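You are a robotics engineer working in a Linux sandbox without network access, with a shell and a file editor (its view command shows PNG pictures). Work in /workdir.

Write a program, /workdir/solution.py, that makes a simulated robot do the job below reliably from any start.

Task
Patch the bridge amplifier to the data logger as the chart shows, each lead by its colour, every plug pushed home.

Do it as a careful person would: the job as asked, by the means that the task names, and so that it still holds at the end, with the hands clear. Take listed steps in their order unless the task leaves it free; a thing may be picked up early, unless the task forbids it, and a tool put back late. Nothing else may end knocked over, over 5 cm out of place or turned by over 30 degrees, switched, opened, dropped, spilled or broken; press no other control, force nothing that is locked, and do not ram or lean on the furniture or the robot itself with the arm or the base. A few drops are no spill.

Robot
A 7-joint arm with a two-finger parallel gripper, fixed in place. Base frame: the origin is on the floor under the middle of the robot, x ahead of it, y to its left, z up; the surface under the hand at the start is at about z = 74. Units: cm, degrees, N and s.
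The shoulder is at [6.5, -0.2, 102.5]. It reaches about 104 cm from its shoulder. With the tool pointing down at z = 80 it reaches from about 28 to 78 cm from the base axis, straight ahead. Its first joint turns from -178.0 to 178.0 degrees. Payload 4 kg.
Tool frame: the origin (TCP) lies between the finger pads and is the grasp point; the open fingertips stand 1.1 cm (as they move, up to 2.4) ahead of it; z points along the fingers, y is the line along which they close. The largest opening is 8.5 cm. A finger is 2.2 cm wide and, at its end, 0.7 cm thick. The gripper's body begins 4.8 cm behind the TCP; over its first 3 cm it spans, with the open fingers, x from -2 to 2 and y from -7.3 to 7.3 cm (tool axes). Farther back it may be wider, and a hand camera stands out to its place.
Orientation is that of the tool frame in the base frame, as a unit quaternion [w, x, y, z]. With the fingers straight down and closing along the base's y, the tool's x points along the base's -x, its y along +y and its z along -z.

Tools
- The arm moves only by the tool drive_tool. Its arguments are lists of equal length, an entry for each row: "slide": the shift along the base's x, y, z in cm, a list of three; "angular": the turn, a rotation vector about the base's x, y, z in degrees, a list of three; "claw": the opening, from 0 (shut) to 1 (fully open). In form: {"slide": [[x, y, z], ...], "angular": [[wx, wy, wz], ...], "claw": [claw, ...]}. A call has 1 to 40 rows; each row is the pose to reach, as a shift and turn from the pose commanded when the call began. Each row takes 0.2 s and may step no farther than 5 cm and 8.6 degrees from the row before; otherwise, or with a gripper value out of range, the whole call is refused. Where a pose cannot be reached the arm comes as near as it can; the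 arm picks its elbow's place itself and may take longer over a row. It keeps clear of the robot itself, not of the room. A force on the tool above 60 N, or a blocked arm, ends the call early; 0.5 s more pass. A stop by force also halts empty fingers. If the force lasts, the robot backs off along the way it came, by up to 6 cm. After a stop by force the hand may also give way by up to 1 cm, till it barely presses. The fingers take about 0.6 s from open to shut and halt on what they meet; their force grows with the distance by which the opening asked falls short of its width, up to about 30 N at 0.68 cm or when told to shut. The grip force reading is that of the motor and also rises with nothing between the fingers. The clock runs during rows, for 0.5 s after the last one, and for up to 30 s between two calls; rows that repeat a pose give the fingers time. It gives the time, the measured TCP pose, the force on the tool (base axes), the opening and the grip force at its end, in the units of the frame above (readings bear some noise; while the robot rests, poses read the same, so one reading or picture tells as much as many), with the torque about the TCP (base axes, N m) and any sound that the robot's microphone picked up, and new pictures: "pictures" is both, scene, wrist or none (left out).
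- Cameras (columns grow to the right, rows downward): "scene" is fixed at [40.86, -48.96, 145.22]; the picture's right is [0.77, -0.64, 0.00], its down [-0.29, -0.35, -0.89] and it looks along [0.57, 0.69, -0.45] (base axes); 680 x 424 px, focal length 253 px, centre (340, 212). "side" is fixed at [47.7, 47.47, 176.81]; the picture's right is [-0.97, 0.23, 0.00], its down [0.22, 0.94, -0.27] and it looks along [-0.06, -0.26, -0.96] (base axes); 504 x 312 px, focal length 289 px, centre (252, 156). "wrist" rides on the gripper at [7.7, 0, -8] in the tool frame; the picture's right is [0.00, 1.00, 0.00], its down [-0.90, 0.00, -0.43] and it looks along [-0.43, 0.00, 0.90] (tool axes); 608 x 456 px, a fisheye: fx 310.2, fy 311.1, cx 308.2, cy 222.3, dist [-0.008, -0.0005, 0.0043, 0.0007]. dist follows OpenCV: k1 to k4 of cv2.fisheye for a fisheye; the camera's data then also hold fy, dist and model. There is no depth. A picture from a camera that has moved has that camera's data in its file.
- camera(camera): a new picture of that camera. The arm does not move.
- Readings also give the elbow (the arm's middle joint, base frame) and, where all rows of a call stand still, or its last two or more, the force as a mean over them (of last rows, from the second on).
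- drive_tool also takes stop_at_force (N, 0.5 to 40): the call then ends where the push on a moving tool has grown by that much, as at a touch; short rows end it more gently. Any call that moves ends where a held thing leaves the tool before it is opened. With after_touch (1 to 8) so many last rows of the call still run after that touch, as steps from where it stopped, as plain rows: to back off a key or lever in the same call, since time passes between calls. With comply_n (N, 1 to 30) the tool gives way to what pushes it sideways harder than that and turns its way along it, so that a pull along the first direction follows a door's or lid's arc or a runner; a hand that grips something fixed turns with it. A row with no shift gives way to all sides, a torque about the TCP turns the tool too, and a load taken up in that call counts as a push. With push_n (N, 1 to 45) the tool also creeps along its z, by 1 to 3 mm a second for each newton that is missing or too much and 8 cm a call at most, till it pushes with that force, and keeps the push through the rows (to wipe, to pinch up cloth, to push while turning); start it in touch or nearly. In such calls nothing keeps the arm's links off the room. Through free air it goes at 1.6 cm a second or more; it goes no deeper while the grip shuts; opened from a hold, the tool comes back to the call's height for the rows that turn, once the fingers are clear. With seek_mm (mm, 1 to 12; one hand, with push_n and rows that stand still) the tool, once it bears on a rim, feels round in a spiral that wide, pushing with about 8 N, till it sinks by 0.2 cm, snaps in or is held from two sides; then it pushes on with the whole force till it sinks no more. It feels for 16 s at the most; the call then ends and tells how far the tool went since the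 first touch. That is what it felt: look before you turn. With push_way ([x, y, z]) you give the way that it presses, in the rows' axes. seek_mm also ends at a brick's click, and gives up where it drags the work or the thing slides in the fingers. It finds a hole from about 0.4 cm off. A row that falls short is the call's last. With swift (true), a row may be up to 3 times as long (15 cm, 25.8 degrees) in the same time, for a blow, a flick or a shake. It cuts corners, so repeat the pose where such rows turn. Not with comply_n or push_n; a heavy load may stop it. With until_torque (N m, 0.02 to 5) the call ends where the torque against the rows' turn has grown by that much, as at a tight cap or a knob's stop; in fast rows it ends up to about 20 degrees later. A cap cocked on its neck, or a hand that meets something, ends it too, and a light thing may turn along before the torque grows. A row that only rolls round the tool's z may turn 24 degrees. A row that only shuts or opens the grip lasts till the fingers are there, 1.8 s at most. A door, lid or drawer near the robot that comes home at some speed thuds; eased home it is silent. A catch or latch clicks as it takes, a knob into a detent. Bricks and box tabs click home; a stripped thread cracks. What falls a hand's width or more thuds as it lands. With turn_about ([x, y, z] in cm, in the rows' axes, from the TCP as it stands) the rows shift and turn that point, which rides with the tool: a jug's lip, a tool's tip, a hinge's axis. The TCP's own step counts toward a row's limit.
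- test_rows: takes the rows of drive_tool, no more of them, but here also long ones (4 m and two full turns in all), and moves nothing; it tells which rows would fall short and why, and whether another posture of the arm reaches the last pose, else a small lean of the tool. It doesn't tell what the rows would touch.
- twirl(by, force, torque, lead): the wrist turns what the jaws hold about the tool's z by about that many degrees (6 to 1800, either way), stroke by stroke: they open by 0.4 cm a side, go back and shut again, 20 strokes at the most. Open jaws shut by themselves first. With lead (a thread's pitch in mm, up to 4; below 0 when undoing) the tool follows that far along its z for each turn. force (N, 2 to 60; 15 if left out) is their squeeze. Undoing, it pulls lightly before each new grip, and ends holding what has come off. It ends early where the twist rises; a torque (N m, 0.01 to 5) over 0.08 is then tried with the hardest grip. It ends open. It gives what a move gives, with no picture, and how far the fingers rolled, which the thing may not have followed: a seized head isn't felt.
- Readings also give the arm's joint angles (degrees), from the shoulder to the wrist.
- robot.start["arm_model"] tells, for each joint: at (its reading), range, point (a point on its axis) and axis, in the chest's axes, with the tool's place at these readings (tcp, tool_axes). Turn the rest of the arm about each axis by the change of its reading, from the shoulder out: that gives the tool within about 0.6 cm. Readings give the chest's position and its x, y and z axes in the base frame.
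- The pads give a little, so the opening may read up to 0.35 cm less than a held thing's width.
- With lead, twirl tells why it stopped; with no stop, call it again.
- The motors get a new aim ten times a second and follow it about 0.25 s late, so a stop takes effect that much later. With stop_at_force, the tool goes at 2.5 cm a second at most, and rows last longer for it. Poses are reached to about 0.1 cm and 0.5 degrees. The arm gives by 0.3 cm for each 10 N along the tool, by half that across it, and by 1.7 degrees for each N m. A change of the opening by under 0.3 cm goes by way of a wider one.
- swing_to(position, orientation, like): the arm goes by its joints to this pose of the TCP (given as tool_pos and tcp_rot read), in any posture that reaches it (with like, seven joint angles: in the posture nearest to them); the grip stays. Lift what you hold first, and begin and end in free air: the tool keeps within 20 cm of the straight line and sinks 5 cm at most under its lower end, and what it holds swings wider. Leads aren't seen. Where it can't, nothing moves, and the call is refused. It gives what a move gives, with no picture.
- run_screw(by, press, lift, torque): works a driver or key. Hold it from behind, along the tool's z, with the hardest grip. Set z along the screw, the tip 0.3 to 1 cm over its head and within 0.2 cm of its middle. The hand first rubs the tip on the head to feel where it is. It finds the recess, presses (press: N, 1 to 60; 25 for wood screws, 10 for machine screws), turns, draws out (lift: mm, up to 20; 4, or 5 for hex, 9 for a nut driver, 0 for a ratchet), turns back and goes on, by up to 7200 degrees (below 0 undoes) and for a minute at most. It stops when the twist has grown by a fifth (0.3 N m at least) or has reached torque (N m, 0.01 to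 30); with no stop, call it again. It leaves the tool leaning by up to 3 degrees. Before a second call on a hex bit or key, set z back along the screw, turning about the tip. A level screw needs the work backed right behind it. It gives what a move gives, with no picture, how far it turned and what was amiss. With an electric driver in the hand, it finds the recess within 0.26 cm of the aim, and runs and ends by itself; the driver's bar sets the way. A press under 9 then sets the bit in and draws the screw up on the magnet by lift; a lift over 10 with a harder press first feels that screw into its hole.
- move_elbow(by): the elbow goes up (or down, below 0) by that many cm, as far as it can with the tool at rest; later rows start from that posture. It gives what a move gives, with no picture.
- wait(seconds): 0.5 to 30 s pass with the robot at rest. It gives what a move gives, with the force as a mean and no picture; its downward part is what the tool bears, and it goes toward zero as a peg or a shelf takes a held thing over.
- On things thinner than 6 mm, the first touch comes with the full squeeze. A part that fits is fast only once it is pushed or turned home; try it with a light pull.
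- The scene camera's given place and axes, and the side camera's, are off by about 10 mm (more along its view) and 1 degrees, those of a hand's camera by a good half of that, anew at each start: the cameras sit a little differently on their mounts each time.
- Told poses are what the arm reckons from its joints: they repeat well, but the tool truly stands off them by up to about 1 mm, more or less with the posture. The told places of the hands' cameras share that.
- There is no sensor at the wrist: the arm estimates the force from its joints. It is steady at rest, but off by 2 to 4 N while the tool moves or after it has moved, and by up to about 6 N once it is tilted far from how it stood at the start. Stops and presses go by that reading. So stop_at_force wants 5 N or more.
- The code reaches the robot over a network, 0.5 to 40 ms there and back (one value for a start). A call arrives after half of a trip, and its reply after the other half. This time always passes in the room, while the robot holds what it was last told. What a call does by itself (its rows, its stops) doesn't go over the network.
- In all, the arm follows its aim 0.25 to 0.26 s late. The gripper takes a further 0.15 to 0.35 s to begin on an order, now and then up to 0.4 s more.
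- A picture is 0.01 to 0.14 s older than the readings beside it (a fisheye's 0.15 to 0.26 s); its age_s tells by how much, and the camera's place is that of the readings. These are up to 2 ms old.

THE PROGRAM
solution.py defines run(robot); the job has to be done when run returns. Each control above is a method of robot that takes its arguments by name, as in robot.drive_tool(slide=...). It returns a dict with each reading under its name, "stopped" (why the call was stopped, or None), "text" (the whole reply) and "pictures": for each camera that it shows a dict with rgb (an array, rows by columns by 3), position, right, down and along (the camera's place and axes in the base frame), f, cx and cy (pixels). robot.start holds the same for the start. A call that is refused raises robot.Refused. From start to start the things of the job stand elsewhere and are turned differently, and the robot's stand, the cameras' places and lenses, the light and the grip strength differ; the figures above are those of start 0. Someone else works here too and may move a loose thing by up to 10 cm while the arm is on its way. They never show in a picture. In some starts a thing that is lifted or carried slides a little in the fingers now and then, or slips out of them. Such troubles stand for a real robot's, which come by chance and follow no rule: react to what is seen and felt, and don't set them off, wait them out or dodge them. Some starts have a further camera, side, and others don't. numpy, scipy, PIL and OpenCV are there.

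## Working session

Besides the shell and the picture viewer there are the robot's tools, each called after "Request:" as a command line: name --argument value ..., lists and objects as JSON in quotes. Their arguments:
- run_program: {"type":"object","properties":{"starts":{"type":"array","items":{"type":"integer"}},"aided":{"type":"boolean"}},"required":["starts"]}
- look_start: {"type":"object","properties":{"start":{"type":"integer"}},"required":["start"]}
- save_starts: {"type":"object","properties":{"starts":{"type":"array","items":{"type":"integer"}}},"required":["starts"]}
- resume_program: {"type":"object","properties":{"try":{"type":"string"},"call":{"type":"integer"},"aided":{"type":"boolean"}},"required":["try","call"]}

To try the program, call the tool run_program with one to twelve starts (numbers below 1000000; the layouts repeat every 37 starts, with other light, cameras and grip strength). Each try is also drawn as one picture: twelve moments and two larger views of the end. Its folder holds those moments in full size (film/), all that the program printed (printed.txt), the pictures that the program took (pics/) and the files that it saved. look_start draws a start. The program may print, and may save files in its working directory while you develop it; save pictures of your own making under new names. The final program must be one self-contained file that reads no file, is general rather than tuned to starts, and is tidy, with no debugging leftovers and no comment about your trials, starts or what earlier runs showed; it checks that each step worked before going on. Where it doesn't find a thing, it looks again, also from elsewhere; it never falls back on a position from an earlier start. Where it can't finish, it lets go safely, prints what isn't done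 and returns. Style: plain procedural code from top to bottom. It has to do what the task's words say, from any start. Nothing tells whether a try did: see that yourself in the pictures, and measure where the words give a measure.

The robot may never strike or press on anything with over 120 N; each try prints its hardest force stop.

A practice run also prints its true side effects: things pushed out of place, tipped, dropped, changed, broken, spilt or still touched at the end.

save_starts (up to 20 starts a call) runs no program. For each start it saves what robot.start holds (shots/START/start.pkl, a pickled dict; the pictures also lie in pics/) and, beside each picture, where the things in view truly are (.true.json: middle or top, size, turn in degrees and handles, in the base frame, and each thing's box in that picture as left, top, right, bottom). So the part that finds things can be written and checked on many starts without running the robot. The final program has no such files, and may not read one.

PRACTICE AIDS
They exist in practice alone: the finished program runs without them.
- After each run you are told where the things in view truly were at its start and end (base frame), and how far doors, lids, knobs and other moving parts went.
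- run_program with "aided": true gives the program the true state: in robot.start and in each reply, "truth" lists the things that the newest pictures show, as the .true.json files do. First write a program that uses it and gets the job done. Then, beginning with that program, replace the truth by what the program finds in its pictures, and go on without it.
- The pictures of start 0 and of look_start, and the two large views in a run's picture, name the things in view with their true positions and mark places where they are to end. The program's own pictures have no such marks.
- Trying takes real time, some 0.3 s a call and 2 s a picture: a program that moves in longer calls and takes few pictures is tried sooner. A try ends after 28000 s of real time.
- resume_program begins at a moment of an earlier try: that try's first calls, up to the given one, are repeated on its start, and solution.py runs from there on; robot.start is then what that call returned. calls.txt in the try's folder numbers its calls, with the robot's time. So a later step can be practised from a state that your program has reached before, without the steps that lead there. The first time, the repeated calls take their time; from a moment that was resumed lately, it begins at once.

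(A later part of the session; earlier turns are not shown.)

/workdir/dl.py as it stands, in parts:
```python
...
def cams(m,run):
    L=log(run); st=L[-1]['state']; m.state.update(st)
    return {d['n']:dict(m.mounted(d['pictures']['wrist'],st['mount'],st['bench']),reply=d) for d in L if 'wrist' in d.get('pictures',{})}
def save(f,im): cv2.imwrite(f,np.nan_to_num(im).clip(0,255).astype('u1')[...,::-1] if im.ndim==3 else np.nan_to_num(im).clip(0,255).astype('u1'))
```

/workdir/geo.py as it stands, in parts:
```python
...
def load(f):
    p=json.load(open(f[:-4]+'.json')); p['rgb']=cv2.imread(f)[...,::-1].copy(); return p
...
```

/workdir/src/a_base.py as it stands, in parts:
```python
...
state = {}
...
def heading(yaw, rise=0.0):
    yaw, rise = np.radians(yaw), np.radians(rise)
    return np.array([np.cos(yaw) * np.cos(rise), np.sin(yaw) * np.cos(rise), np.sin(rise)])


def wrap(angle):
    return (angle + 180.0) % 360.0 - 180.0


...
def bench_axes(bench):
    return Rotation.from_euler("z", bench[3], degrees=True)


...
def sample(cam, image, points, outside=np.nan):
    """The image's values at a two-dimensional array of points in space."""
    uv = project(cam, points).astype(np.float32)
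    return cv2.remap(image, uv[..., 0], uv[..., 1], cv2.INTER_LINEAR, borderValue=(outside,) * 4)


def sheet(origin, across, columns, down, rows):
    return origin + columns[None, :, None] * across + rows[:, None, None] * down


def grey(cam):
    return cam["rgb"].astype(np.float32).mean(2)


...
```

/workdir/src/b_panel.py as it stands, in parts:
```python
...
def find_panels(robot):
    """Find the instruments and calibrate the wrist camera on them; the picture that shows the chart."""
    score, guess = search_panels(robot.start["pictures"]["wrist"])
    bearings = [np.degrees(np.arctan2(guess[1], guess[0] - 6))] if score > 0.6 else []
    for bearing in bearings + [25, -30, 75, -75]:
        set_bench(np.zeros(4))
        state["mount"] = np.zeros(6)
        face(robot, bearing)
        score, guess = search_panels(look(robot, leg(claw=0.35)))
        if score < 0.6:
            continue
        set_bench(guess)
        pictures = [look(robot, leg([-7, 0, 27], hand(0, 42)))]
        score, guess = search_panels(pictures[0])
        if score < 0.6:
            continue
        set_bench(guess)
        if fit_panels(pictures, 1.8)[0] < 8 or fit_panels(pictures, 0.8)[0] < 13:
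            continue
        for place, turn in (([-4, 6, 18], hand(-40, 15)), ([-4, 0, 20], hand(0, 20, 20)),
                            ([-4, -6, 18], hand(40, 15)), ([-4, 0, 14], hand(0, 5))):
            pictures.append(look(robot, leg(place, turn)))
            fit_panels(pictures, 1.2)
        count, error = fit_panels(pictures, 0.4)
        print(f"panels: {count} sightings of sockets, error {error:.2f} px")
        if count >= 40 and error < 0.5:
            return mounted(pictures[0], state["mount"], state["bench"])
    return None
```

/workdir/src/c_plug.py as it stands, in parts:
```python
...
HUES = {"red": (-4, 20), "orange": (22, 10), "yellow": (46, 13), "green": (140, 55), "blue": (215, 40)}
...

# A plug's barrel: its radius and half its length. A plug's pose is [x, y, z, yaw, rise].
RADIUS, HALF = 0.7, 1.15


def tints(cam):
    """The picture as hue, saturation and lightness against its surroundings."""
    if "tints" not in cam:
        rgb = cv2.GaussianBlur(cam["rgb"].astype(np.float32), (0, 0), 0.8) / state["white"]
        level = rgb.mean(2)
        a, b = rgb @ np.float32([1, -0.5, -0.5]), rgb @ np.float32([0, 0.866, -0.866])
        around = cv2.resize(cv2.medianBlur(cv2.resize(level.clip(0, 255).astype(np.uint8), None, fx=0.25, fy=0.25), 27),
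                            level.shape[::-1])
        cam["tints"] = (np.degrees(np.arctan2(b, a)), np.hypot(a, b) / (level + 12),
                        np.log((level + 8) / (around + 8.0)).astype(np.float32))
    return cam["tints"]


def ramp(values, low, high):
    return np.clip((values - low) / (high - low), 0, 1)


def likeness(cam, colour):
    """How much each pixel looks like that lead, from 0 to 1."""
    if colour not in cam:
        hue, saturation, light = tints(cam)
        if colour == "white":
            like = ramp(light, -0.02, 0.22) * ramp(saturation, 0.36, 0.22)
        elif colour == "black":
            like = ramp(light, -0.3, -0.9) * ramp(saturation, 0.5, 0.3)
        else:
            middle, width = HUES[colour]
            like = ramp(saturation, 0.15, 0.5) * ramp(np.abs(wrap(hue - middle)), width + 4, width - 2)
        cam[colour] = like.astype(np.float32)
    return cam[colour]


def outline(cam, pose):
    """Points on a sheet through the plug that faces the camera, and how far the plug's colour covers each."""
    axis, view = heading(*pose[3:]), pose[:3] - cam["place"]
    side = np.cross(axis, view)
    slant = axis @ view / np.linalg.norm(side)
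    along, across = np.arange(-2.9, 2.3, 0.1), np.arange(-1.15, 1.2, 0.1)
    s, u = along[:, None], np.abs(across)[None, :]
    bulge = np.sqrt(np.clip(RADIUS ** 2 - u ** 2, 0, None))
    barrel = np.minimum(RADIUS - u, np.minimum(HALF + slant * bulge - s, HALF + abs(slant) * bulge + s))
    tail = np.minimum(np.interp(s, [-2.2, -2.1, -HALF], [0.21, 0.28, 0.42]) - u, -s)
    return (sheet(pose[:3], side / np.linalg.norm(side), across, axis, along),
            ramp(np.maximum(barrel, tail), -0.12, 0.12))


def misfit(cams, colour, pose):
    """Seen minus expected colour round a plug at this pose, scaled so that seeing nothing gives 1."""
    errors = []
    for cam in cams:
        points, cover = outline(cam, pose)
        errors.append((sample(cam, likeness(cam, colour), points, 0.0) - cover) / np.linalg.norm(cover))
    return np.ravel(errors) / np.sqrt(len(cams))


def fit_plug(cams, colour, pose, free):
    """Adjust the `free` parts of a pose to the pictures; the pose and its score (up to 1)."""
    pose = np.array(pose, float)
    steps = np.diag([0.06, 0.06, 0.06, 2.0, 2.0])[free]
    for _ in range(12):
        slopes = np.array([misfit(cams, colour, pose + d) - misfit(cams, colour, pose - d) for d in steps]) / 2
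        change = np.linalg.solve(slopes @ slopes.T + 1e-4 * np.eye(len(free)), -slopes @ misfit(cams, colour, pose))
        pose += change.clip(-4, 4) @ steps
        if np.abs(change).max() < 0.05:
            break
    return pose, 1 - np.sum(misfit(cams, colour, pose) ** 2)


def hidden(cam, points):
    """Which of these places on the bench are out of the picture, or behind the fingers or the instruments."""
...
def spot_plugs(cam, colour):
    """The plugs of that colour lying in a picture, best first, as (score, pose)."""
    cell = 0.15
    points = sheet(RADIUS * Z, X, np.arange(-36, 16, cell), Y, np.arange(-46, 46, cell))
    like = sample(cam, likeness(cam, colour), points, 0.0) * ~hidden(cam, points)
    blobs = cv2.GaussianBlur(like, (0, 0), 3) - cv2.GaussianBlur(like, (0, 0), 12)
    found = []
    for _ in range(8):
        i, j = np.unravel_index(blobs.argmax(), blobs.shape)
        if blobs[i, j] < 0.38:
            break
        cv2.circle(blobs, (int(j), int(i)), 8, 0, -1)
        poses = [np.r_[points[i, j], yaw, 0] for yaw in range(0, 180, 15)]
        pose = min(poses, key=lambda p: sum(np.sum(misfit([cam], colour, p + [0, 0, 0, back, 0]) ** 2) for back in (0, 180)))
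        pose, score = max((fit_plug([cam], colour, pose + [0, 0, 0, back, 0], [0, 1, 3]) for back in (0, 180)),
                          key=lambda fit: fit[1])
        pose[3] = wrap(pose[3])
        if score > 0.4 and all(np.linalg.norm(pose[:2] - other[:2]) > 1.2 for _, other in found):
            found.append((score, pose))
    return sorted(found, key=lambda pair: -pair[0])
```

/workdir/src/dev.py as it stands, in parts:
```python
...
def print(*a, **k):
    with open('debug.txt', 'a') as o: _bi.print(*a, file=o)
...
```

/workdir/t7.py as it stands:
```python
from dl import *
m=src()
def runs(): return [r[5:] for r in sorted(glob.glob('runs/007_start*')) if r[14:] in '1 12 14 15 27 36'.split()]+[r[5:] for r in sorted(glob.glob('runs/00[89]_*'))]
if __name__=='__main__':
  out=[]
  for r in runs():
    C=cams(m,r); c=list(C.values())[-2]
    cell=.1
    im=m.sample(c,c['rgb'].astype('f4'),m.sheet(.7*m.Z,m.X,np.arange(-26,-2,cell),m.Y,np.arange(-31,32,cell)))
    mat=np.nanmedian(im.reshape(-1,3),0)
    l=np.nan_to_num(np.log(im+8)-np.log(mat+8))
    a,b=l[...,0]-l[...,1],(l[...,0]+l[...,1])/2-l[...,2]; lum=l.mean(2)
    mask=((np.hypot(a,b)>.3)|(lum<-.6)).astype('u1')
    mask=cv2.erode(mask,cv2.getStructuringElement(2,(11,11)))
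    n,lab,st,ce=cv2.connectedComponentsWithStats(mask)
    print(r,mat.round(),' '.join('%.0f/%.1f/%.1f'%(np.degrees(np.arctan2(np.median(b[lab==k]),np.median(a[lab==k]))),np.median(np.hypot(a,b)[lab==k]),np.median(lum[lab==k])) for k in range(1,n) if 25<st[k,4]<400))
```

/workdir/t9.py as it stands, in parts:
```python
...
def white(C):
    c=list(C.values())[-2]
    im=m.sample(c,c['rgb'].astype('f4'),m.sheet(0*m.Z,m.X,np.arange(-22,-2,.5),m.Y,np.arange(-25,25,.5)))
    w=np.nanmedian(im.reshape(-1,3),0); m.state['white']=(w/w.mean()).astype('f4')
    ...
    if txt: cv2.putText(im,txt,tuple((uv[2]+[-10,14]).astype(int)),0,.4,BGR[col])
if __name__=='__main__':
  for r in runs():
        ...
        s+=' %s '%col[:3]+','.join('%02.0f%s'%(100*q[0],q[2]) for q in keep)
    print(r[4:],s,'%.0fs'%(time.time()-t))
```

View /workdir/v/b.png

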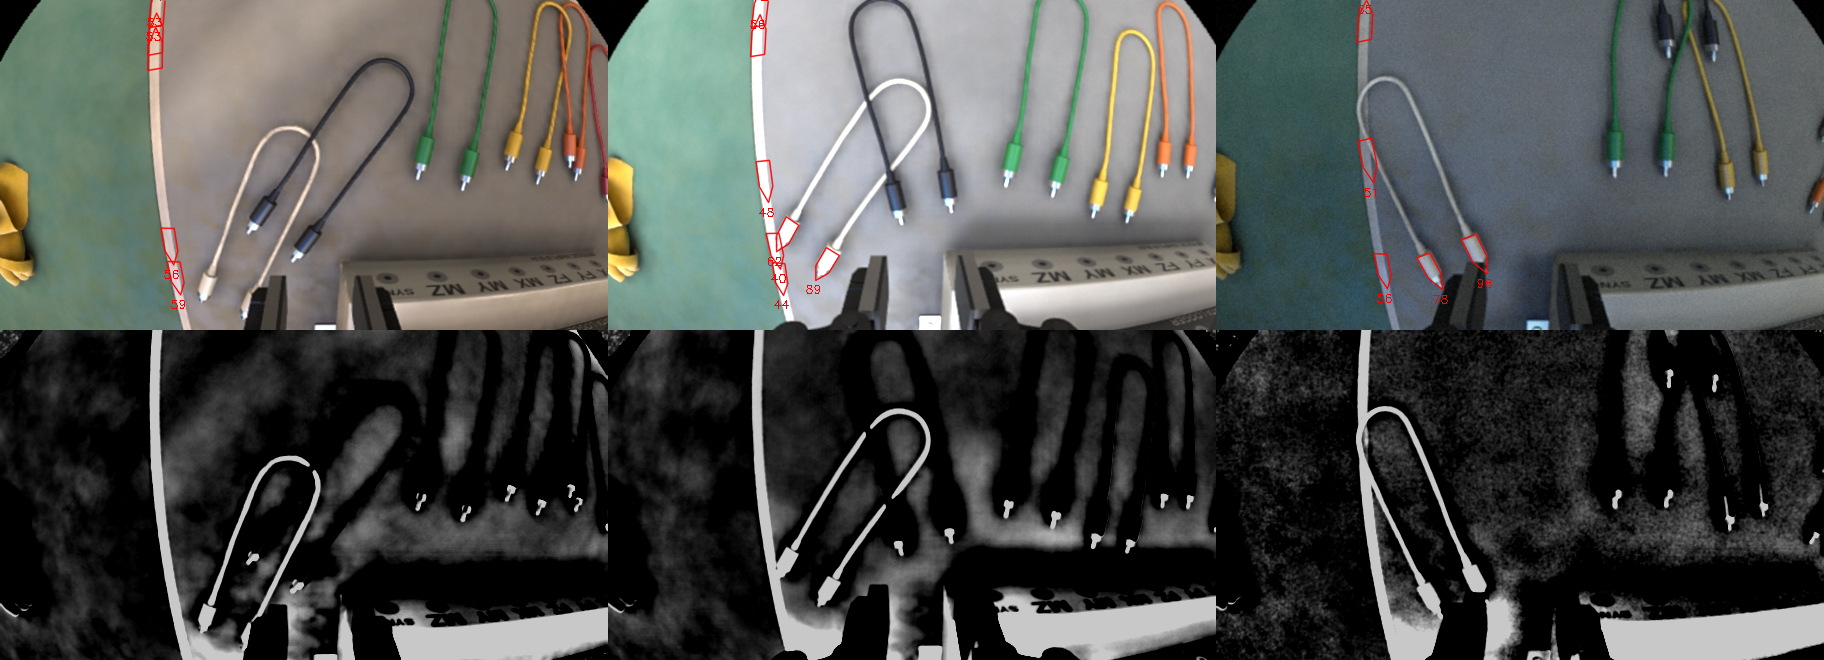

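View /workdir/v/a.png

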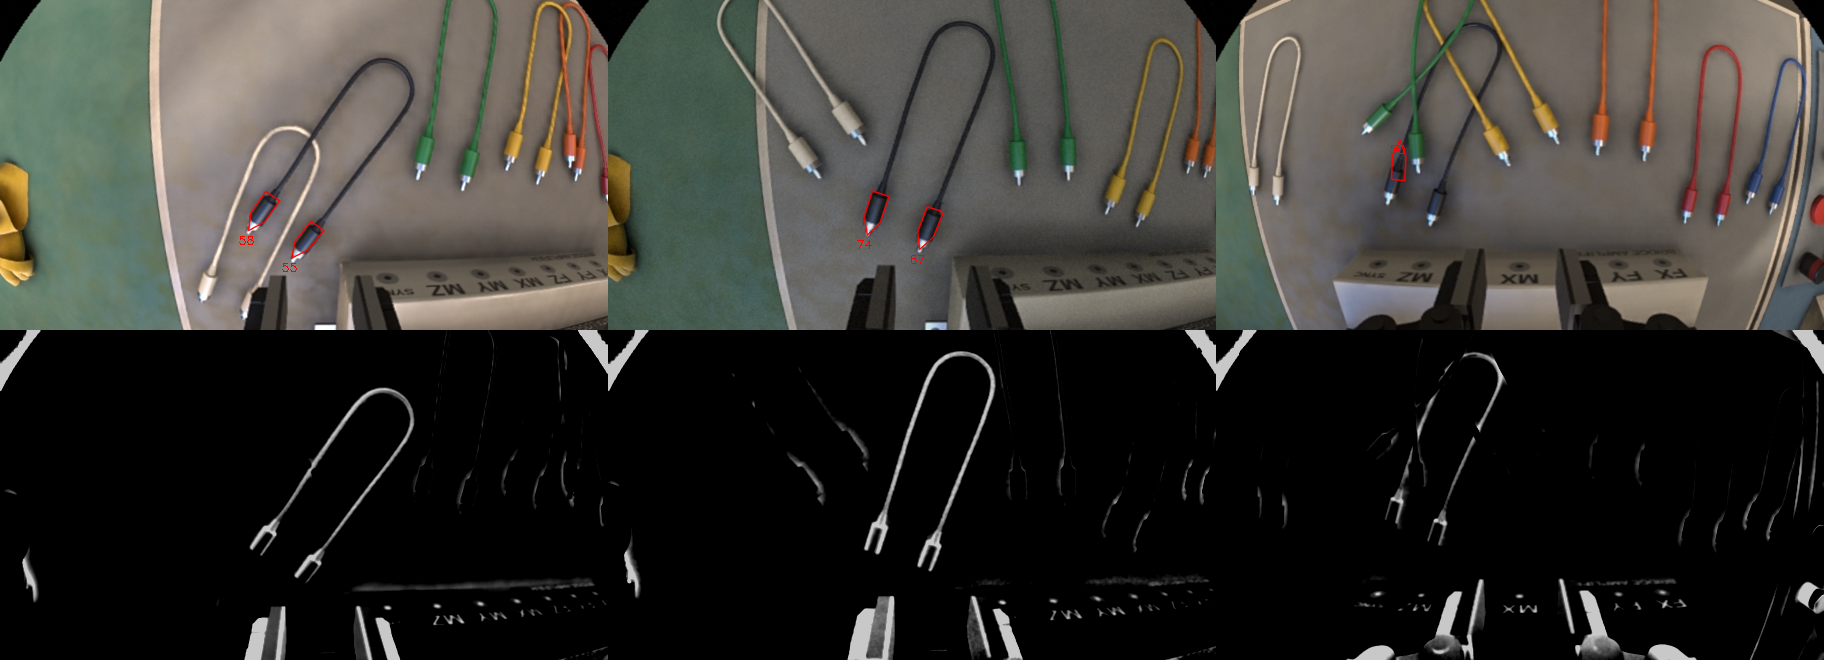

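```bash
cd /workdir; python3 - <<'E'
s=open('src/c_plug.py').read()
i=s.index('def tints'); j=s.index('def misfit')
s=s[:i]+'''def ramp(values, low, high):
    return np.clip((values - low) / (high - low), 0, 1)


def likeness(cam, colour):
    """How much each pixel looks like that lead, from 0 to 1."""
    if colour in cam:
        return cam[colour]
    rgb = cv2.GaussianBlur(cam["rgb"].astype(np.float32), (0, 0), 0.8) / state["white"]
    small = cv2.resize(rgb.mean(2).clip(0, 255).astype(np.uint8), None, fx=0.25, fy=0.25)
    mat = np.median(small[:len(small) // 2])
    small[small < 0.55 * mat] = mat
    around = cv2.resize(cv2.medianBlur(small, 27), rgb.shape[1::-1])
    if colour == "black":
        glint = int(0.4 * cam["f"] / cam["place"][2]) * 2 + 1
        rgb = cv2.morphologyEx(rgb, cv2.MORPH_OPEN, cv2.getStructuringElement(cv2.MORPH_ELLIPSE, (glint, glint)))
    level = rgb.mean(2)
    a, b = rgb @ np.float32([1, -0.5, -0.5]), rgb @ np.float32([0, 0.866, -0.866])
    saturation, light = np.hypot(a, b) / (level + 12), np.log((level + 8) / (around + 8.0))
    if colour == "white":
        like = ramp(light, 0.0, 0.22) * ramp(saturation, 0.4, 0.25)
    elif colour == "black":
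        like = ramp(light, -0.35, -0.85) * ramp(saturation, 0.5, 0.3)
    else:
        middle, width = HUES[colour]
        off = np.abs(wrap(np.degrees(np.arctan2(b, a)) - middle))
        like = ramp(saturation, 0.15, 0.5) * ramp(off, width + 4, width - 2)
    cam[colour] = like.astype(np.float32)
    return cam[colour]


def outline(cam, colour, pose):
    """Points on a sheet through the plug that faces the camera, and how far its colour covers each."""
    axis, view = heading(*pose[3:]), pose[:3] - cam["place"]
    side = np.cross(axis, view)
    slant = axis @ view / np.linalg.norm(side)
    along, across = np.arange(-3.3, 3.3, 0.1), np.arange(-1.15, 1.2, 0.1)
    s, u = along[:, None], np.abs(across)[None, :]
    bulge = np.sqrt(np.clip(RADIUS ** 2 - u ** 2, 0, None))
    front = HALF + (0.55 + abs(slant) * bulge if colour == "white" else slant * bulge)
    barrel = np.minimum(RADIUS - u, np.minimum(front - s, HALF + abs(slant) * bulge + s))
    core = np.minimum(np.interp(s, [-2.2, -2.1, -HALF, HALF], [0.21, 0.28, 0.42, 0.22]) - u,
                      (TIP if colour == "white" else 0) - s)
    return (sheet(pose[:3], side / np.linalg.norm(side), across, axis, along),
            ramp(np.maximum(barrel, core), -0.12, 0.12))


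'''+s[j:]
s=s.replace('outline(cam, pose)','outline(cam, colour, pose)')
s=s.replace('''# A plug's barrel: its radius and half its length. A plug's pose is [x, y, z, yaw, rise].
RADIUS, HALF = 0.7, 1.15''','''# A plug's pose is [x, y, z, yaw, rise] of its barrel's middle. From there to its side, its end and its pin's tip:
RADIUS, HALF, TIP = 0.7, 1.15, 2.65''')
s=s.replace('score > 0.4','score > 0.5')
open('src/c_plug.py','w').write(s)
E
python3 t9.py
```

```text
start1  red 97,95,75,73,70 ora 87,84 yel 96,96 gre 99,98 blu 95,95 whi 83,74,64,58,58,58,57,55,54,53,53,51,50 bla 94,84,61,59,54 7s
start12  red 97,97,72 ora 96,95 yel 98,97 gre 98,98 blu 98,98 whi 92,88,68,66,59,57,57,56,54,53,51 bla 90,89,73,70,61,54 6s
start14  red 95,94,70 ora 94,94 yel 96,96 gre 99,98 blu 98,88,56 whi 71,65,65,62,61,59,59,58,58,57,56,54,52,51,51,51 bla 95,91,55,52 6s
start15  red 95,94,74 ora 93,93,56 yel 96,94 gre 99,98 blu 98,98,56 whi 89,71,65,62,60,58,57,56,55,55,52,50,50 bla 81,71!,62 8s
start27  red 96,96,72 ora 96,92 yel 97,97,53 gre 99,99 blu 98,96 whi 83!,62,57,57,56,56,56,56,56,55,52 bla 85,85,68,65,64,60 8s
start36  red 93,93,76,75,61 ora 86,82 yel 96,96 gre 97,97 blu 92,90 whi 87,86,68,60,60,59,59,57,57,56,56,56,56,55,55 bla 96,95,54 8s
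start16  red 96,96,68 ora 95,94,55 yel 97,97 gre 99,99 blu 92,92,54,53 whi 83,72,72,66,63,61,59,57,57,57,57,56,52 bla 81,80,69,60,55,50 7s
start18  red 96,95,73,63 ora 93,86 yel 96,94 gre 98,98 blu 98,89 whi 91,89,64,61,61,60,59,58,57,57,57,56,55,55,54 bla 94,90,60 6s
start2  red 97,96,74 ora 96,96 yel 98,97 gre 98,98 blu 98,95,54,53 whi 82,69,68,66,60,58,57,57,57,57,56,54 bla 95,91,61,59,59 6s
start28  red 93,81!,72!,56 ora 94,93,57 yel 95,93,53! gre 98,97 blu 97,97 whi 90,89!,62,59,55 bla 86,78,53 7s
start29  red 96,96,69,64,60,54 ora 94,94 yel 97,97,54!,51 gre 98,98 blu 98,91 whi 86,63,59,56,56,51 bla 93,92,66,62,60 7s
start31  red 97,97,68,54,52 ora 94,93,53 yel 97,96,53 gre 98,98 blu 98,98 whi 85,82,65,61,61,60,60,60,58,56,56 bla 97,96,62,61,54 9s
start18  red 96,96,70,53,52 ora 94,88 yel 96,95,58,52 gre 99,98 blu 98,98 whi 92,90,64,63,62,60,59,59,56,56!,55,55,54,53,50 bla 97,93,60,55,51 9s
start25  red 97,97,69 ora 95,95 yel 97,96 gre 99,99 blu 96,96 whi 82,65,62,61,60,60,59,59,58,57,56,55,55,55,55,55,54,53,51 bla 98,95,58,51 7s
start28  red 96,89,73,60,55 ora 93,92,57 yel 97,96 gre 98,98 blu 98,98 whi 91,81,66,65,64,64,63,63,60,57,56,56,55,54,53,52,51 bla 93!,76,56,55 8s
start29  red 96,95,72 ora 95,95 yel 98,98 gre 98,98 blu 99,92 whi 87,66,63,60,60,60,59,59,58,57,57,56,56,56,56,55,53,51 bla 94,94,63 7s
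start32  red 97,97,70 ora 95,95 yel 97,97 gre 99,99 blu 99,99,50 whi 88,82,65,63,63,63!!,63,58,57,56,56,56,55,54,52 bla 96,95,55,53,53 7s
start34  red 88,86,73,57,56 ora 84,67,59,51 yel 97,97,57 gre 98,98 blu 97,93,58!,51 whi 66,61,60,58,57,57,56,56,55,55,53 bla 78,76!,59 9s
start35  red 95,85,72,56,55 ora 89,88,54 yel 97,97,55 gre 99,99 blu 94,92,60,56 whi 82,71,65,63,60,59,58,57,56,56,56,56,56!!,54,54,52,52 bla 87,86,63,60,58,51 11s
start5  red 96,96,71 ora 95,94 yel 97,97 gre 99,98 blu 97,95 whi 86,75,64,63,63,61,60,56,55,55,55,54,52 bla 97,95 9s
```

```bash
cd /workdir; cat > t11.py <<'E'
from t9 import *
def truth(r,st,col):
    n=int(r.split('start')[1])%37; out={}
    for f in glob.glob(f'shots/{n}/**/*.true.json',recursive=True):
        d=json.load(open(f)); d=d['things'] if isinstance(d,dict) and 'things' in d else d
        for t in d:
            if t['name']==col+' plug':
                p=m.bench_axes(st['bench']).inv().apply(np.array(t['middle'])-st['bench'][:3]); out[tuple(t['middle'])]=np.r_[p,m.wrap(t['turn']-90-st['bench'][3]),0]
    return list(out.values())
if __name__=='__main__':
  out=[]
  for r in runs():
    C=cams(m,r); white(C); c=list(C.values())[-4 if r[2]=='9' else -3]
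    T=truth(r,m.state,'white')
    for p in T[:2]:
        im=m.sample(c,c['rgb'].astype('f4'),m.sheet(p[:3],m.heading(p[3]-90),np.arange(-2.5,2.5,.04),-m.heading(p[3]),np.arange(-4,4,.04)),0)
        im=im*150/np.median(im+1)*.9
        cv2.putText(im,r[9:],(4,14),0,.5,(255,255,0)); out.append(im)
  while len(out)%14: out.append(out[0]*0)
  save('v/a.png',np.vstack([np.hstack(out[i:i+14]) for i in range(0,len(out),14)]))
E
head -c 600 shots/0/pics/*wrist.true.json; python3 t11.py
```

```text
{"time_s": 0.0, "things": [{"name": "red lead", "centre": [22.5, 46.1, 74.3], "corners": [[18.5, 41.3, 74.2], [21.6, 39.9, 74.2], [27.8, 52.2, 74.7], [23.7, 54.0, 74.7]], "top_z": 74.7, "box": [315, 94, 418, 166]}, {"name": "red plug", "centre": [24.6, 56.0, 74.7], "size": [1.4, 1.4, 4.8], "yaw": 156.0, "tilt": 90, "foot_top_z": [74.0, 75.4], "box": [415, 134, 443, 153]}, {"name": "red plug", "centre": [28.8, 54.2, 74.7], "size": [1.4, 1.4, 4.8], "yaw": 154.0, "tilt": 90, "foot_top_z": [74.0, 75.4], "box": [401, 162, 428, 180]}, {"name": "green lead", "centre": [37.8, 12.0, 74.5], "corners": [Traceback (most recent call last):
  File "/workdir/t11.py", line 14, in <module>
    T=truth(r,m.state,'white')
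  File "/workdir/t11.py", line 8, in truth
    p=m.bench_axes(st['bench']).inv().apply(np.array(t['middle'])-st['bench'][:3]); out[tuple(t['middle'])]=np.r_[p,m.wrap(t['turn']-90-st['bench'][3]),0]
                                                     ~^^^^^^^^^^
KeyError: 'middle'
```

```bash
cd /workdir; sed -i "s/t\['middle'\]/t['centre']/g; s/t\['turn'\]/t['yaw']/" t11.py; python3 t11.py
```

```text
(no output)
```

View /workdir/v/a.png

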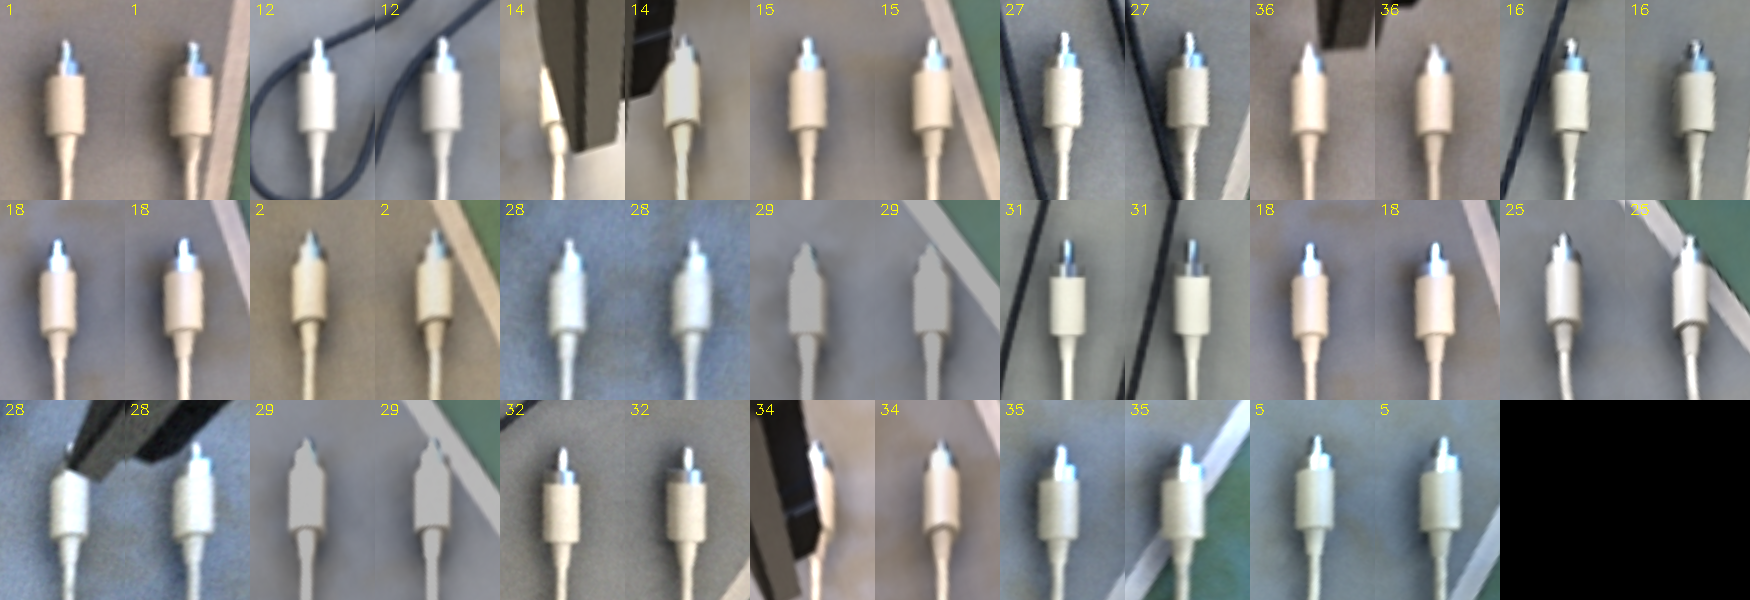

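```bash
cd /workdir; python3 - <<'E'
s=open('src/c_plug.py').read()
i=s.index('def likeness'); j=s.index('def fit_plug')
s=s[:i]+'''def likeness(cam, colour):
    """How much each pixel looks like that lead, from 0 to 1."""
    if colour in cam:
        return cam[colour]
    scale = cam["f"] / cam["place"][2]
    rgb = cv2.GaussianBlur(cam["rgb"].astype(np.float32), (0, 0), 0.8) / state["white"]
    if colour == "black":
        glint = cv2.getStructuringElement(cv2.MORPH_ELLIPSE, (int(0.4 * scale) * 2 + 1,) * 2)
        rgb = cv2.morphologyEx(rgb, cv2.MORPH_OPEN, glint)
    level = rgb.mean(2)
    a, b = rgb @ np.float32([1, -0.5, -0.5]), rgb @ np.float32([0, 0.866, -0.866])
    saturation, light = np.hypot(a, b) / (level + 12), np.log(level + 8)
    if colour == "white":
        light = np.maximum(light, np.median(light[:len(light) // 2]) - 0.4)
        like = ramp(light - cv2.GaussianBlur(light, (0, 0), 0.7 * scale), -0.01, 0.09) * ramp(saturation, 0.4, 0.25)
    elif colour == "black":
        like = ramp(light - cv2.GaussianBlur(light, (0, 0), 1.0 * scale), -0.1, -0.4) * ramp(saturation, 0.5, 0.3)
    else:
        middle, width = HUES[colour]
        off = np.abs(wrap(np.degrees(np.arctan2(b, a)) - middle))
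        like = ramp(saturation, 0.15, 0.5) * ramp(off, width + 4, width - 2)
    cam[colour] = like.astype(np.float32)
    return cam[colour]


def silhouette(colour, along, across, slant):
    """How far a plug's colour covers these spots beside its axis, and how much each spot counts."""
    across = np.abs(across)
    bulge = np.sqrt(np.clip(RADIUS ** 2 - across ** 2, 0, None))
    barrel = np.minimum(RADIUS - across, np.minimum(HALF + slant * bulge - along, HALF + abs(slant) * bulge + along))
    tail = np.minimum(np.interp(along, [-2.2, -2.1, -HALF], [0.21, 0.28, 0.42]) - across, -along)
    depth = np.maximum(barrel, tail)
    weight = np.interp(depth, [-0.5, -0.3, 0.3, 0.5], [0, 1, 1, 0.5]) * (along > -4)
    if colour == "white":
        nose = along > HALF + slant * bulge - 0.1
        depth = np.where(nose, np.minimum(0.22 - across, TIP - along), depth)
        weight = np.where(nose, (along > HALF + 0.6 + abs(slant) * bulge) * ramp(depth, -0.5, -0.3), weight)
    return ramp(depth, -0.12, 0.12), weight


def misfit(cams, colour, pose):
    """Seen minus expected colour round a plug at this pose, scaled so that seeing nothing gives 1."""
    along, across = np.arange(-3.95, 3.2, 0.1), np.arange(-1.15, 1.2, 0.1)
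    axis, errors = heading(*pose[3:]), []
    for cam in cams:
        view = pose[:3] - cam["place"]
        side = np.cross(axis, view)
        cover, weight = silhouette(colour, along[:, None], across, axis @ view / np.linalg.norm(side))
        seen = sample(cam, likeness(cam, colour), sheet(pose[:3], side / np.linalg.norm(side), across, axis, along), 0.0)
        errors.append(weight * (seen - cover) / np.linalg.norm(weight * cover))
    return np.ravel(errors) / np.sqrt(len(cams))


'''+s[j:]
i=s.index('    blobs = cv2.Gauss')
s=s[:i]+'''    y, x = np.mgrid[-28:29, -28:29] * cell
    fits = []
    for yaw in range(0, 360, 12):
        (c, s, _), (cover, weight) = heading(yaw), (0, 0)
        cover, weight = silhouette(colour, c * x + s * y, c * y - s * x, 0.0)
        fits.append(cv2.filter2D(like, -1, weight ** 2 * (2 * cover - 1) / np.sum((weight * cover) ** 2)))
    best, yaws = np.max(fits, 0), 12 * np.argmax(fits, 0)
    found = []
    for _ in range(6):
        i, j = np.unravel_index(best.argmax(), best.shape)
        if best[i, j] < 0.3:
            break
        cv2.circle(best, (int(j), int(i)), 8, 0, -1)
        pose, score = fit_plug([cam], colour, np.r_[points[i, j], yaws[i, j], 0], [0, 1, 3])
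        pose[3] = wrap(pose[3])
        if score > 0.5 and all(np.linalg.norm(pose[:2] - other[:2]) > 1.2 for _, other in found):
            found.append((score, pose))
    return sorted(found, key=lambda pair: -pair[0])
'''
s=s.replace("        (c, s, _), (cover, weight) = heading(yaw), (0, 0)\n","        c, s, _ = heading(yaw)\n")
s=s.replace('''    like = sample(cam, likeness(cam, colour), points, 0.0) * ~hidden(cam, points)
''','''    like = sample(cam, likeness(cam, colour), points, 0.0)
''').replace("best, yaws = np.max(fits, 0), 12","best, yaws = np.max(fits, 0) * ~hidden(cam, points), 12")
open('src/c_plug.py','w').write(s)
E
python3 t9.py
```

```text
start1  red 95,93,70,65,55,54,53!,52 ora 84!,84!,56,54!,53,53,53,51,51 yel 95,95,55,55,53,53,53,53 gre 98,98,55,55,52,51 blu 95,95,53 whi 92,71,69,69,69,67,65,65,62,56,54,53 bla 91,88,58,54,53,51,50 16s
start12  red 96,96,53,52,52 ora 94,93,55,55,54,54,53,52,51 yel 97,97,54,54,53,53,51 gre 97,97 blu 98,97,57,50 whi 93,92,74,73,73!,68,66,65,65,57,54 bla 81,73!,71,69,52,51,51,50 15s
start14  red 93,56,54,53,52,51! ora 93,93,52,52,51,50 yel 95,95,57,54,54,53,53,53 gre 98,97 blu 98,85,53 whi 90,82,73,68,66,64,64,58,56,55,52,52,51 bla 95,91!,56,53,53,52,52 13s
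start15  red 94,93,64,53,51 ora 92,91,55,55,54,54,51 yel 95,92,57,54,54,54 gre 98,98,58,53 blu 98,98 whi 93,73,68,68,68,59,53,53,53 bla 87,78,64,63,59,58,56,54,53,52,50 12s
start27  red 95,95,52,52,51,50 ora 94,90,55!,54,53,51 yel 97,96,54,52!,50 gre 99,98 blu 97,96 whi 90,84,80,72,71,70,58,55,54,50 bla 86,84,75,72,66!,62,52,51,51 14s
start36  red 93,93,72,55,54,53,52,51 ora 86!,86!,55,54,52,52,51,51 yel 96,96,55,53,53,52 gre 97,97 blu 93,93,52,50 whi 88,84,68,67,66,65,63,59,57,50 bla 95,95,56,53 13s
start16  red 96,95,60,52,52,52 ora 94,92!,54,54,53,53,53,52,52,51 yel 96,96,53,53,53,52,52,52 gre 98,98 blu 94,94!,52,50 whi 88,83,73,72,71,70,70,68,58,52,50 bla 83,77,70!,62,57,57,52,51,50 14s
start18  red 94,94,58,55,53,50 ora 91,84,57,55,52,51 yel 95,93,54!,54,53,53 gre 98,98 blu 98,85 whi 94,93,74,64,63,63,62,54 bla 93,88!,57,51,50,50 14s
start2  red 96,93,56,55,55,51 ora 95,94!,53,53,52 yel 97,97,53!,53,52 gre 98,98 blu 98,98 whi 85,81,76,74,71,68,62,61,59,51 bla 93,90,64,57!,53,52,50,50 14s
start28  red 91,78,62!,56,53,52,51 ora 90,86,58,57,56,55,53 yel 94,92,55,54,54,53,53,52 gre 97,97,51 blu 96,96 whi 94,92!,73,71,69,67,63,61,59!,53 bla 85,79,74,63,63 16s
start29  red 95!!,94,60!!,54,53! ora 92,92,56,55,55!,55,55,53 yel 96,96,56,55,55,53,53,53,52 gre 97,97 blu 98,84,53,50 whi 92,83,74,67,65,60,59,57,50 bla 95,94,68,63,55! 14s
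start31  red 97,96,52,51,50,50 ora 93,91,65,58,54,53,52 yel 96,95,55!,54,53,53,52,52,51 gre 98,98 blu 98,98,51,51 whi 91,90,80,73,71,69,68,67,64,61,59,55,52 bla 95,95,74,68!,64,53,52,51,50,50 15s
start18  red 95!,95,57!!,55,51 ora 92!,86,57,55,52 yel 95,93,59,57,55,54,53 gre 98,98 blu 97,97 whi 95,95,76,69,68,67,63,61,51,51,50 bla 96,90,58,56,52,51,50,50,50,50 23s
start25  red 96,96,53,51,51 ora 94,93,53!,52,52,51,51,51 yel 96,95,53,52,52,52,51,51 gre 98,98 blu 96,95 whi 85,79,77,70,69,69,68,67,66,63,53,50 bla 97,96,71,59,58,53,53,52,52,51,50 18s
start28  red 95,87,58,57,53 ora 92,90,55!,55,53,52 yel 96,95,54,53,52,52,51! gre 98,98 blu 98,98 whi 87,86,77,71,71,69,68,67,64,64,61,59 bla 90,79,57,54,54,54,51,51 20s
start29  red 94,94,56,54,54,53,52,52!,52 ora 94,94,55,53,53,52,51 yel 97,97,53,52,52,51,51,51,51 gre 98,98 blu 98,84,52 whi 91,78,75,71,69,65,60,51,51 bla 95,93,58,56,55,53,52,52,50 18s
start32  red 96,96,53,52,50,50 ora 94,93,53,52,51,51,51,51 yel 96,96,53!,52,52,52,51,51 gre 98,98 blu 99,98,59,50 whi 93,91,81,71,71,66,64,64,63,58,56,55,54,52,51 bla 95,95,66,57,56,54,54,53,52,52,51,51,50,50 18s
start34  red 91,88,56,54,53,52,52 ora 86,81,58,55!,55,54,52,51 yel 96,96,56,54,54,54,53,53,51 gre 98,98 blu 97,94,56,50 whi 84,83,77,72,71,70,67,66,65,64,55,53,51 bla 89,87!,64,56,56,54,52,52,50 19s
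start35  red 94,87,56,54,52,50 ora 87,85,55,54,53,51,51,50 yel 96,96,55,54,54,53,52 gre 99,99 blu 95,95,56,53,52,51,51 whi 92,92,79,74,73,73,68,66,60,60! bla 82,82,66,61,60,56,56,55,52 20s
start5  red 94,94,54!,53,51,51 ora 94,93,53,51 yel 96,96,53,53,52,52!,50 gre 98,98 blu 97,95 whi 93,87,75,75,72,70,69,66,65,62!,61,57,56,54,52 bla 95,94,69,53,52 20s
```

```bash
cd /workdir; cat > t12.py <<'E'
from t9 import *
from t11 import truth
from multiprocessing import Pool
def job(r):
    C=cams(m,r); white(C); cs=list(C.values())[-4 if r[2]=='9' else -3:]; out=[]
    for col in ('white','black'):
        al=sorted([(sc,p,k) for k,c in enumerate(cs) for sc,p in m.spot_plugs(c,col)],key=lambda x:-x[0]); keep=[]
        for sc,p,k in al:
            if all(np.hypot(*(p-q[1])[:2])>1.3 for q in keep): keep.append((sc,p,k))
        for n,(sc,p,k) in enumerate(keep[:5]):
            c=cs[k]; P=m.sheet(p[:3],m.heading(p[3]-90),np.arange(-2,2,.06),-m.heading(p[3]),np.arange(-4,4,.06))
            im=m.sample(c,c['rgb'].astype('f4'),P,0); im=im*120/np.median(im+1)
            im=np.hstack([im,np.dstack([m.sample(c,m.likeness(c,col),P,0)*200]*3)])
            cv2.putText(im,'%s %.0f'%(r[9:],100*sc),(4,14),0,.45,(255,255,0)); out.append((col,n,sc,im))
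    return out
if __name__=='__main__':
    A=sum(Pool(2).map(job,runs()),[]); rows=[]
    for col in ('white','black'):
        rows.append(np.hstack([a[3] for a in sorted([a for a in A if a[0]==col and a[1]>=2],key=lambda a:-a[2])[:12]]))
        rows.append(np.hstack([a[3] for a in sorted([a for a in A if a[0]==col and a[1]<2],key=lambda a:a[2])[:12]]))
    save('v/a.png',np.vstack(rows))
E
export OMP_NUM_THREADS=1; python3 t12.py
```

```text
(no output)
```

View /workdir/v/a.png

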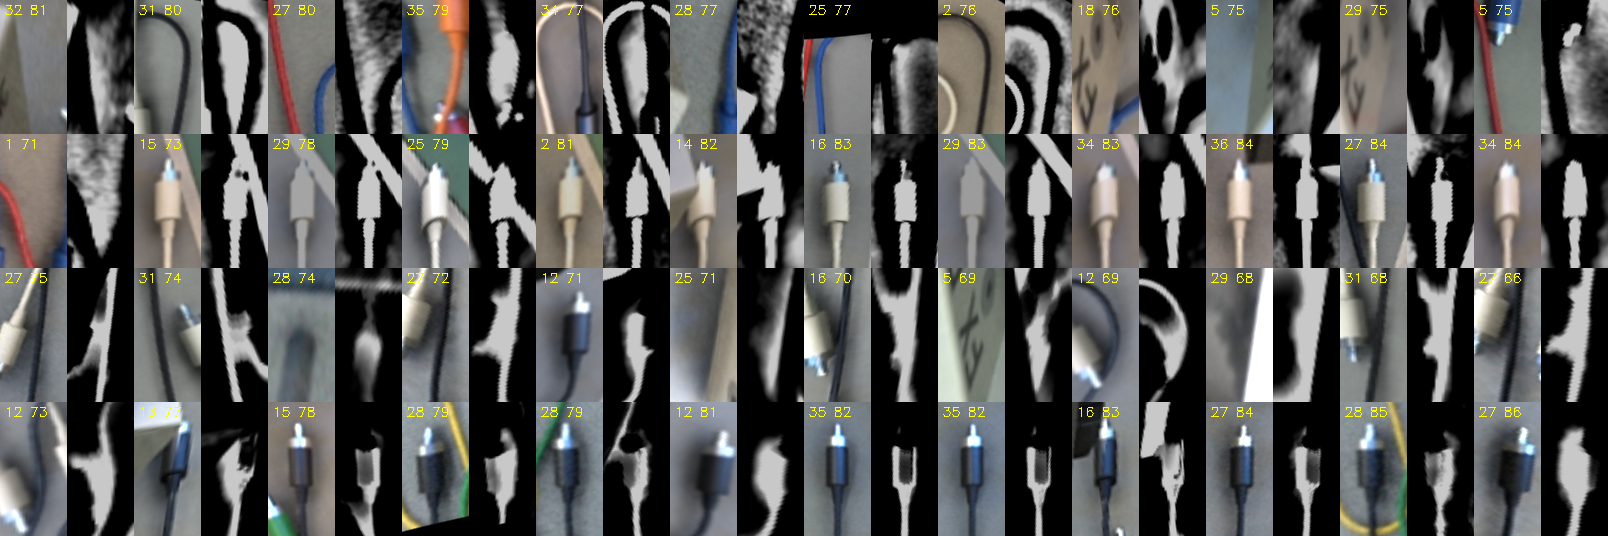

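```bash
cd /workdir; python3 - <<'E'
s=open('src/c_plug.py').read()
i=s.index('def likeness'); j=s.index('def silhouette')
s=s[:i]+'''def lightness(cam):
    """The logarithm of each pixel's brightness over that of the bench around it."""
    if "light" not in cam:
        level = cv2.GaussianBlur(grey(cam), (0, 0), 0.8)
        small = cv2.resize(level.astype(np.uint8), None, fx=0.25, fy=0.25)
        usual = np.median(small[:len(small) // 2])
        small[small < 0.55 * usual] = usual
        cam["light"] = np.log((level + 8) / (cv2.resize(cv2.medianBlur(small, 27), level.shape[::-1]) + np.float32(8)))
    return cam["light"]


def likeness(cam, colour):
    """How much each pixel looks like that lead, from 0 to 1."""
    if colour in cam:
        return cam[colour]
    scale = cam["f"] / cam["place"][2]
    rgb, light = cv2.GaussianBlur(cam["rgb"].astype(np.float32), (0, 0), 0.8) / state["white"], lightness(cam)
    if colour == "black":
        glint = cv2.getStructuringElement(cv2.MORPH_ELLIPSE, (int(0.45 * scale) * 2 + 1,) * 2)
        rgb, light = (cv2.morphologyEx(image, cv2.MORPH_OPEN, glint) for image in (rgb, light))
    a, b = rgb @ np.float32([1, -0.5, -0.5]), rgb @ np.float32([0, 0.866, -0.866])
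    saturation = np.hypot(a, b) / (rgb.mean(2) + 12)
    if colour == "white":
        ridge = light - cv2.GaussianBlur(light.clip(-0.4), (0, 0), 0.7 * scale)
        like = np.minimum(ramp(ridge, -0.02, 0.07), ramp(light, -0.02, 0.2)) * ramp(saturation, 0.4, 0.25)
    elif colour == "black":
        like = ramp(light, -0.35, -0.8) * ramp(saturation, 0.5, 0.3)
    else:
        middle, width = HUES[colour]
        off = np.abs(wrap(np.degrees(np.arctan2(b, a)) - middle))
        like = ramp(saturation, 0.15, 0.5) * ramp(off, width + 4, width - 2)
    cam[colour] = like.astype(np.float32)
    return cam[colour]


'''+s[j:]
s=s.replace('''    return pose, 1 - np.sum(misfit(cams, colour, pose) ** 2)
''','''    nose = sheet(pose[:3] + 0.2 * Z, heading(pose[3] + 90), np.arange(-0.4, 0.5, 0.1), heading(*pose[3:]), np.arange(1.4, 2.5, 0.1))
    glint = max(np.percentile(sample(cam, lightness(cam), nose, -1.0), 90) for cam in cams)
    return pose, 1 - np.sum(misfit(cams, colour, pose) ** 2) - 0.2 * ramp(glint, 0.25, 0.0)
''')
s=s.replace("< 0.3:\n            break","< 0.45:\n            break").replace("score > 0.5","score > 0.6")
open('src/c_plug.py','w').write(s)
s=open('t9.py').read()
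s=s.replace("if __name__=='__main__':\n  for r in runs():","def job(r):").replace("    print(r[4:],s,'%.0fs'%(time.time()-t))","    return r[4:]+s+' %.0fs'%(time.time()-t)\nif __name__=='__main__':\n    from multiprocessing import Pool\n    print('\\n'.join(Pool(2).map(job,runs())))")
open('t9.py','w').write(s)
E
export OMP_NUM_THREADS=1; python3 t9.py
```

```text
start1 red 93,93 ora 84,79 yel 95,95 gre 98,98 blu 95,95 whi 90,65 bla 91,82 12s
start12 red 96,96 ora 94,93 yel 97,97 gre 97,97 blu 98,97 whi 94,90! bla 72,66 12s
start14 red  ora 93,93 yel 95,95 gre 98,97 blu 98,85 whi 91,82,62 bla 96,88 13s
start15 red 94,93 ora 92,91 yel 95,92 gre 98,98 blu 98,98 whi 93,73 bla 78,74 12s
start27 red 95,95 ora 94,90 yel 97,96 gre 99,98 blu 97,96 whi 89,83 bla 86,83 12s
start36 red 93,93 ora 86,86 yel 96,96 gre 97,97 blu 93,93 whi 90,88 bla 96,95 14s
start16 red 96,95 ora 94,92 yel 96,96 gre 98,98 blu 94,94 whi 87,81 bla 82 12s
start18 red 94,94 ora 91,84 yel 95,93 gre 98,98 blu 87,66 whi 94,94 bla 97,93 12s
start2 red 96,93 ora 95,94 yel 97,97 gre 98,98 blu 98,98 whi 86,81 bla 94,91 11s
start28 red 91 ora 89,86 yel 94,92 gre 97,97 blu 96,94 whi 94,92!,62 bla 86,84 14s
start29 red 92 ora 92,92 yel 96,96 gre 97,97 blu 98,84 whi 91,83 bla 93,92 11s
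start31 red 97,96 ora 93,91 yel 96,95 gre 98,98 blu 98,98 whi 94,85 bla 96,96 12s
start18 red 95,95 ora 92,86 yel 95,93 gre 98,98 blu 87,81 whi 96,95 bla 97,92 14s
start25 red 96,96 ora 94,93 yel 96,95 gre 98,98 blu 96,95 whi 85,80 bla 93,86 13s
start28 red 95,87 ora 92,90 yel 96,95 gre 98,98 blu 96,95 whi 93,84,70 bla 90,68 14s
start29 red 94,93 ora 94,94 yel 97,97 gre 98,98 blu 98,84 whi 92,78 bla 95,95 14s
start32 red 96,96 ora 94,93 yel 96,96 gre 98,98 blu 99,98 whi 92,88 bla 95,94 14s
start34 red 89,88 ora 86,81 yel 96,96 gre 98,98 blu 94 whi 86,85 bla 86,80 15s
start35 red 94,87 ora 87,85 yel 96,96 gre 99,99 blu 95,95 whi 93,88 bla 94,84 13s
start5 red 94,94 ora 94,93 yel 96,96 gre 98,98 blu 97,95 whi 90,85 bla 96,94 14s
```

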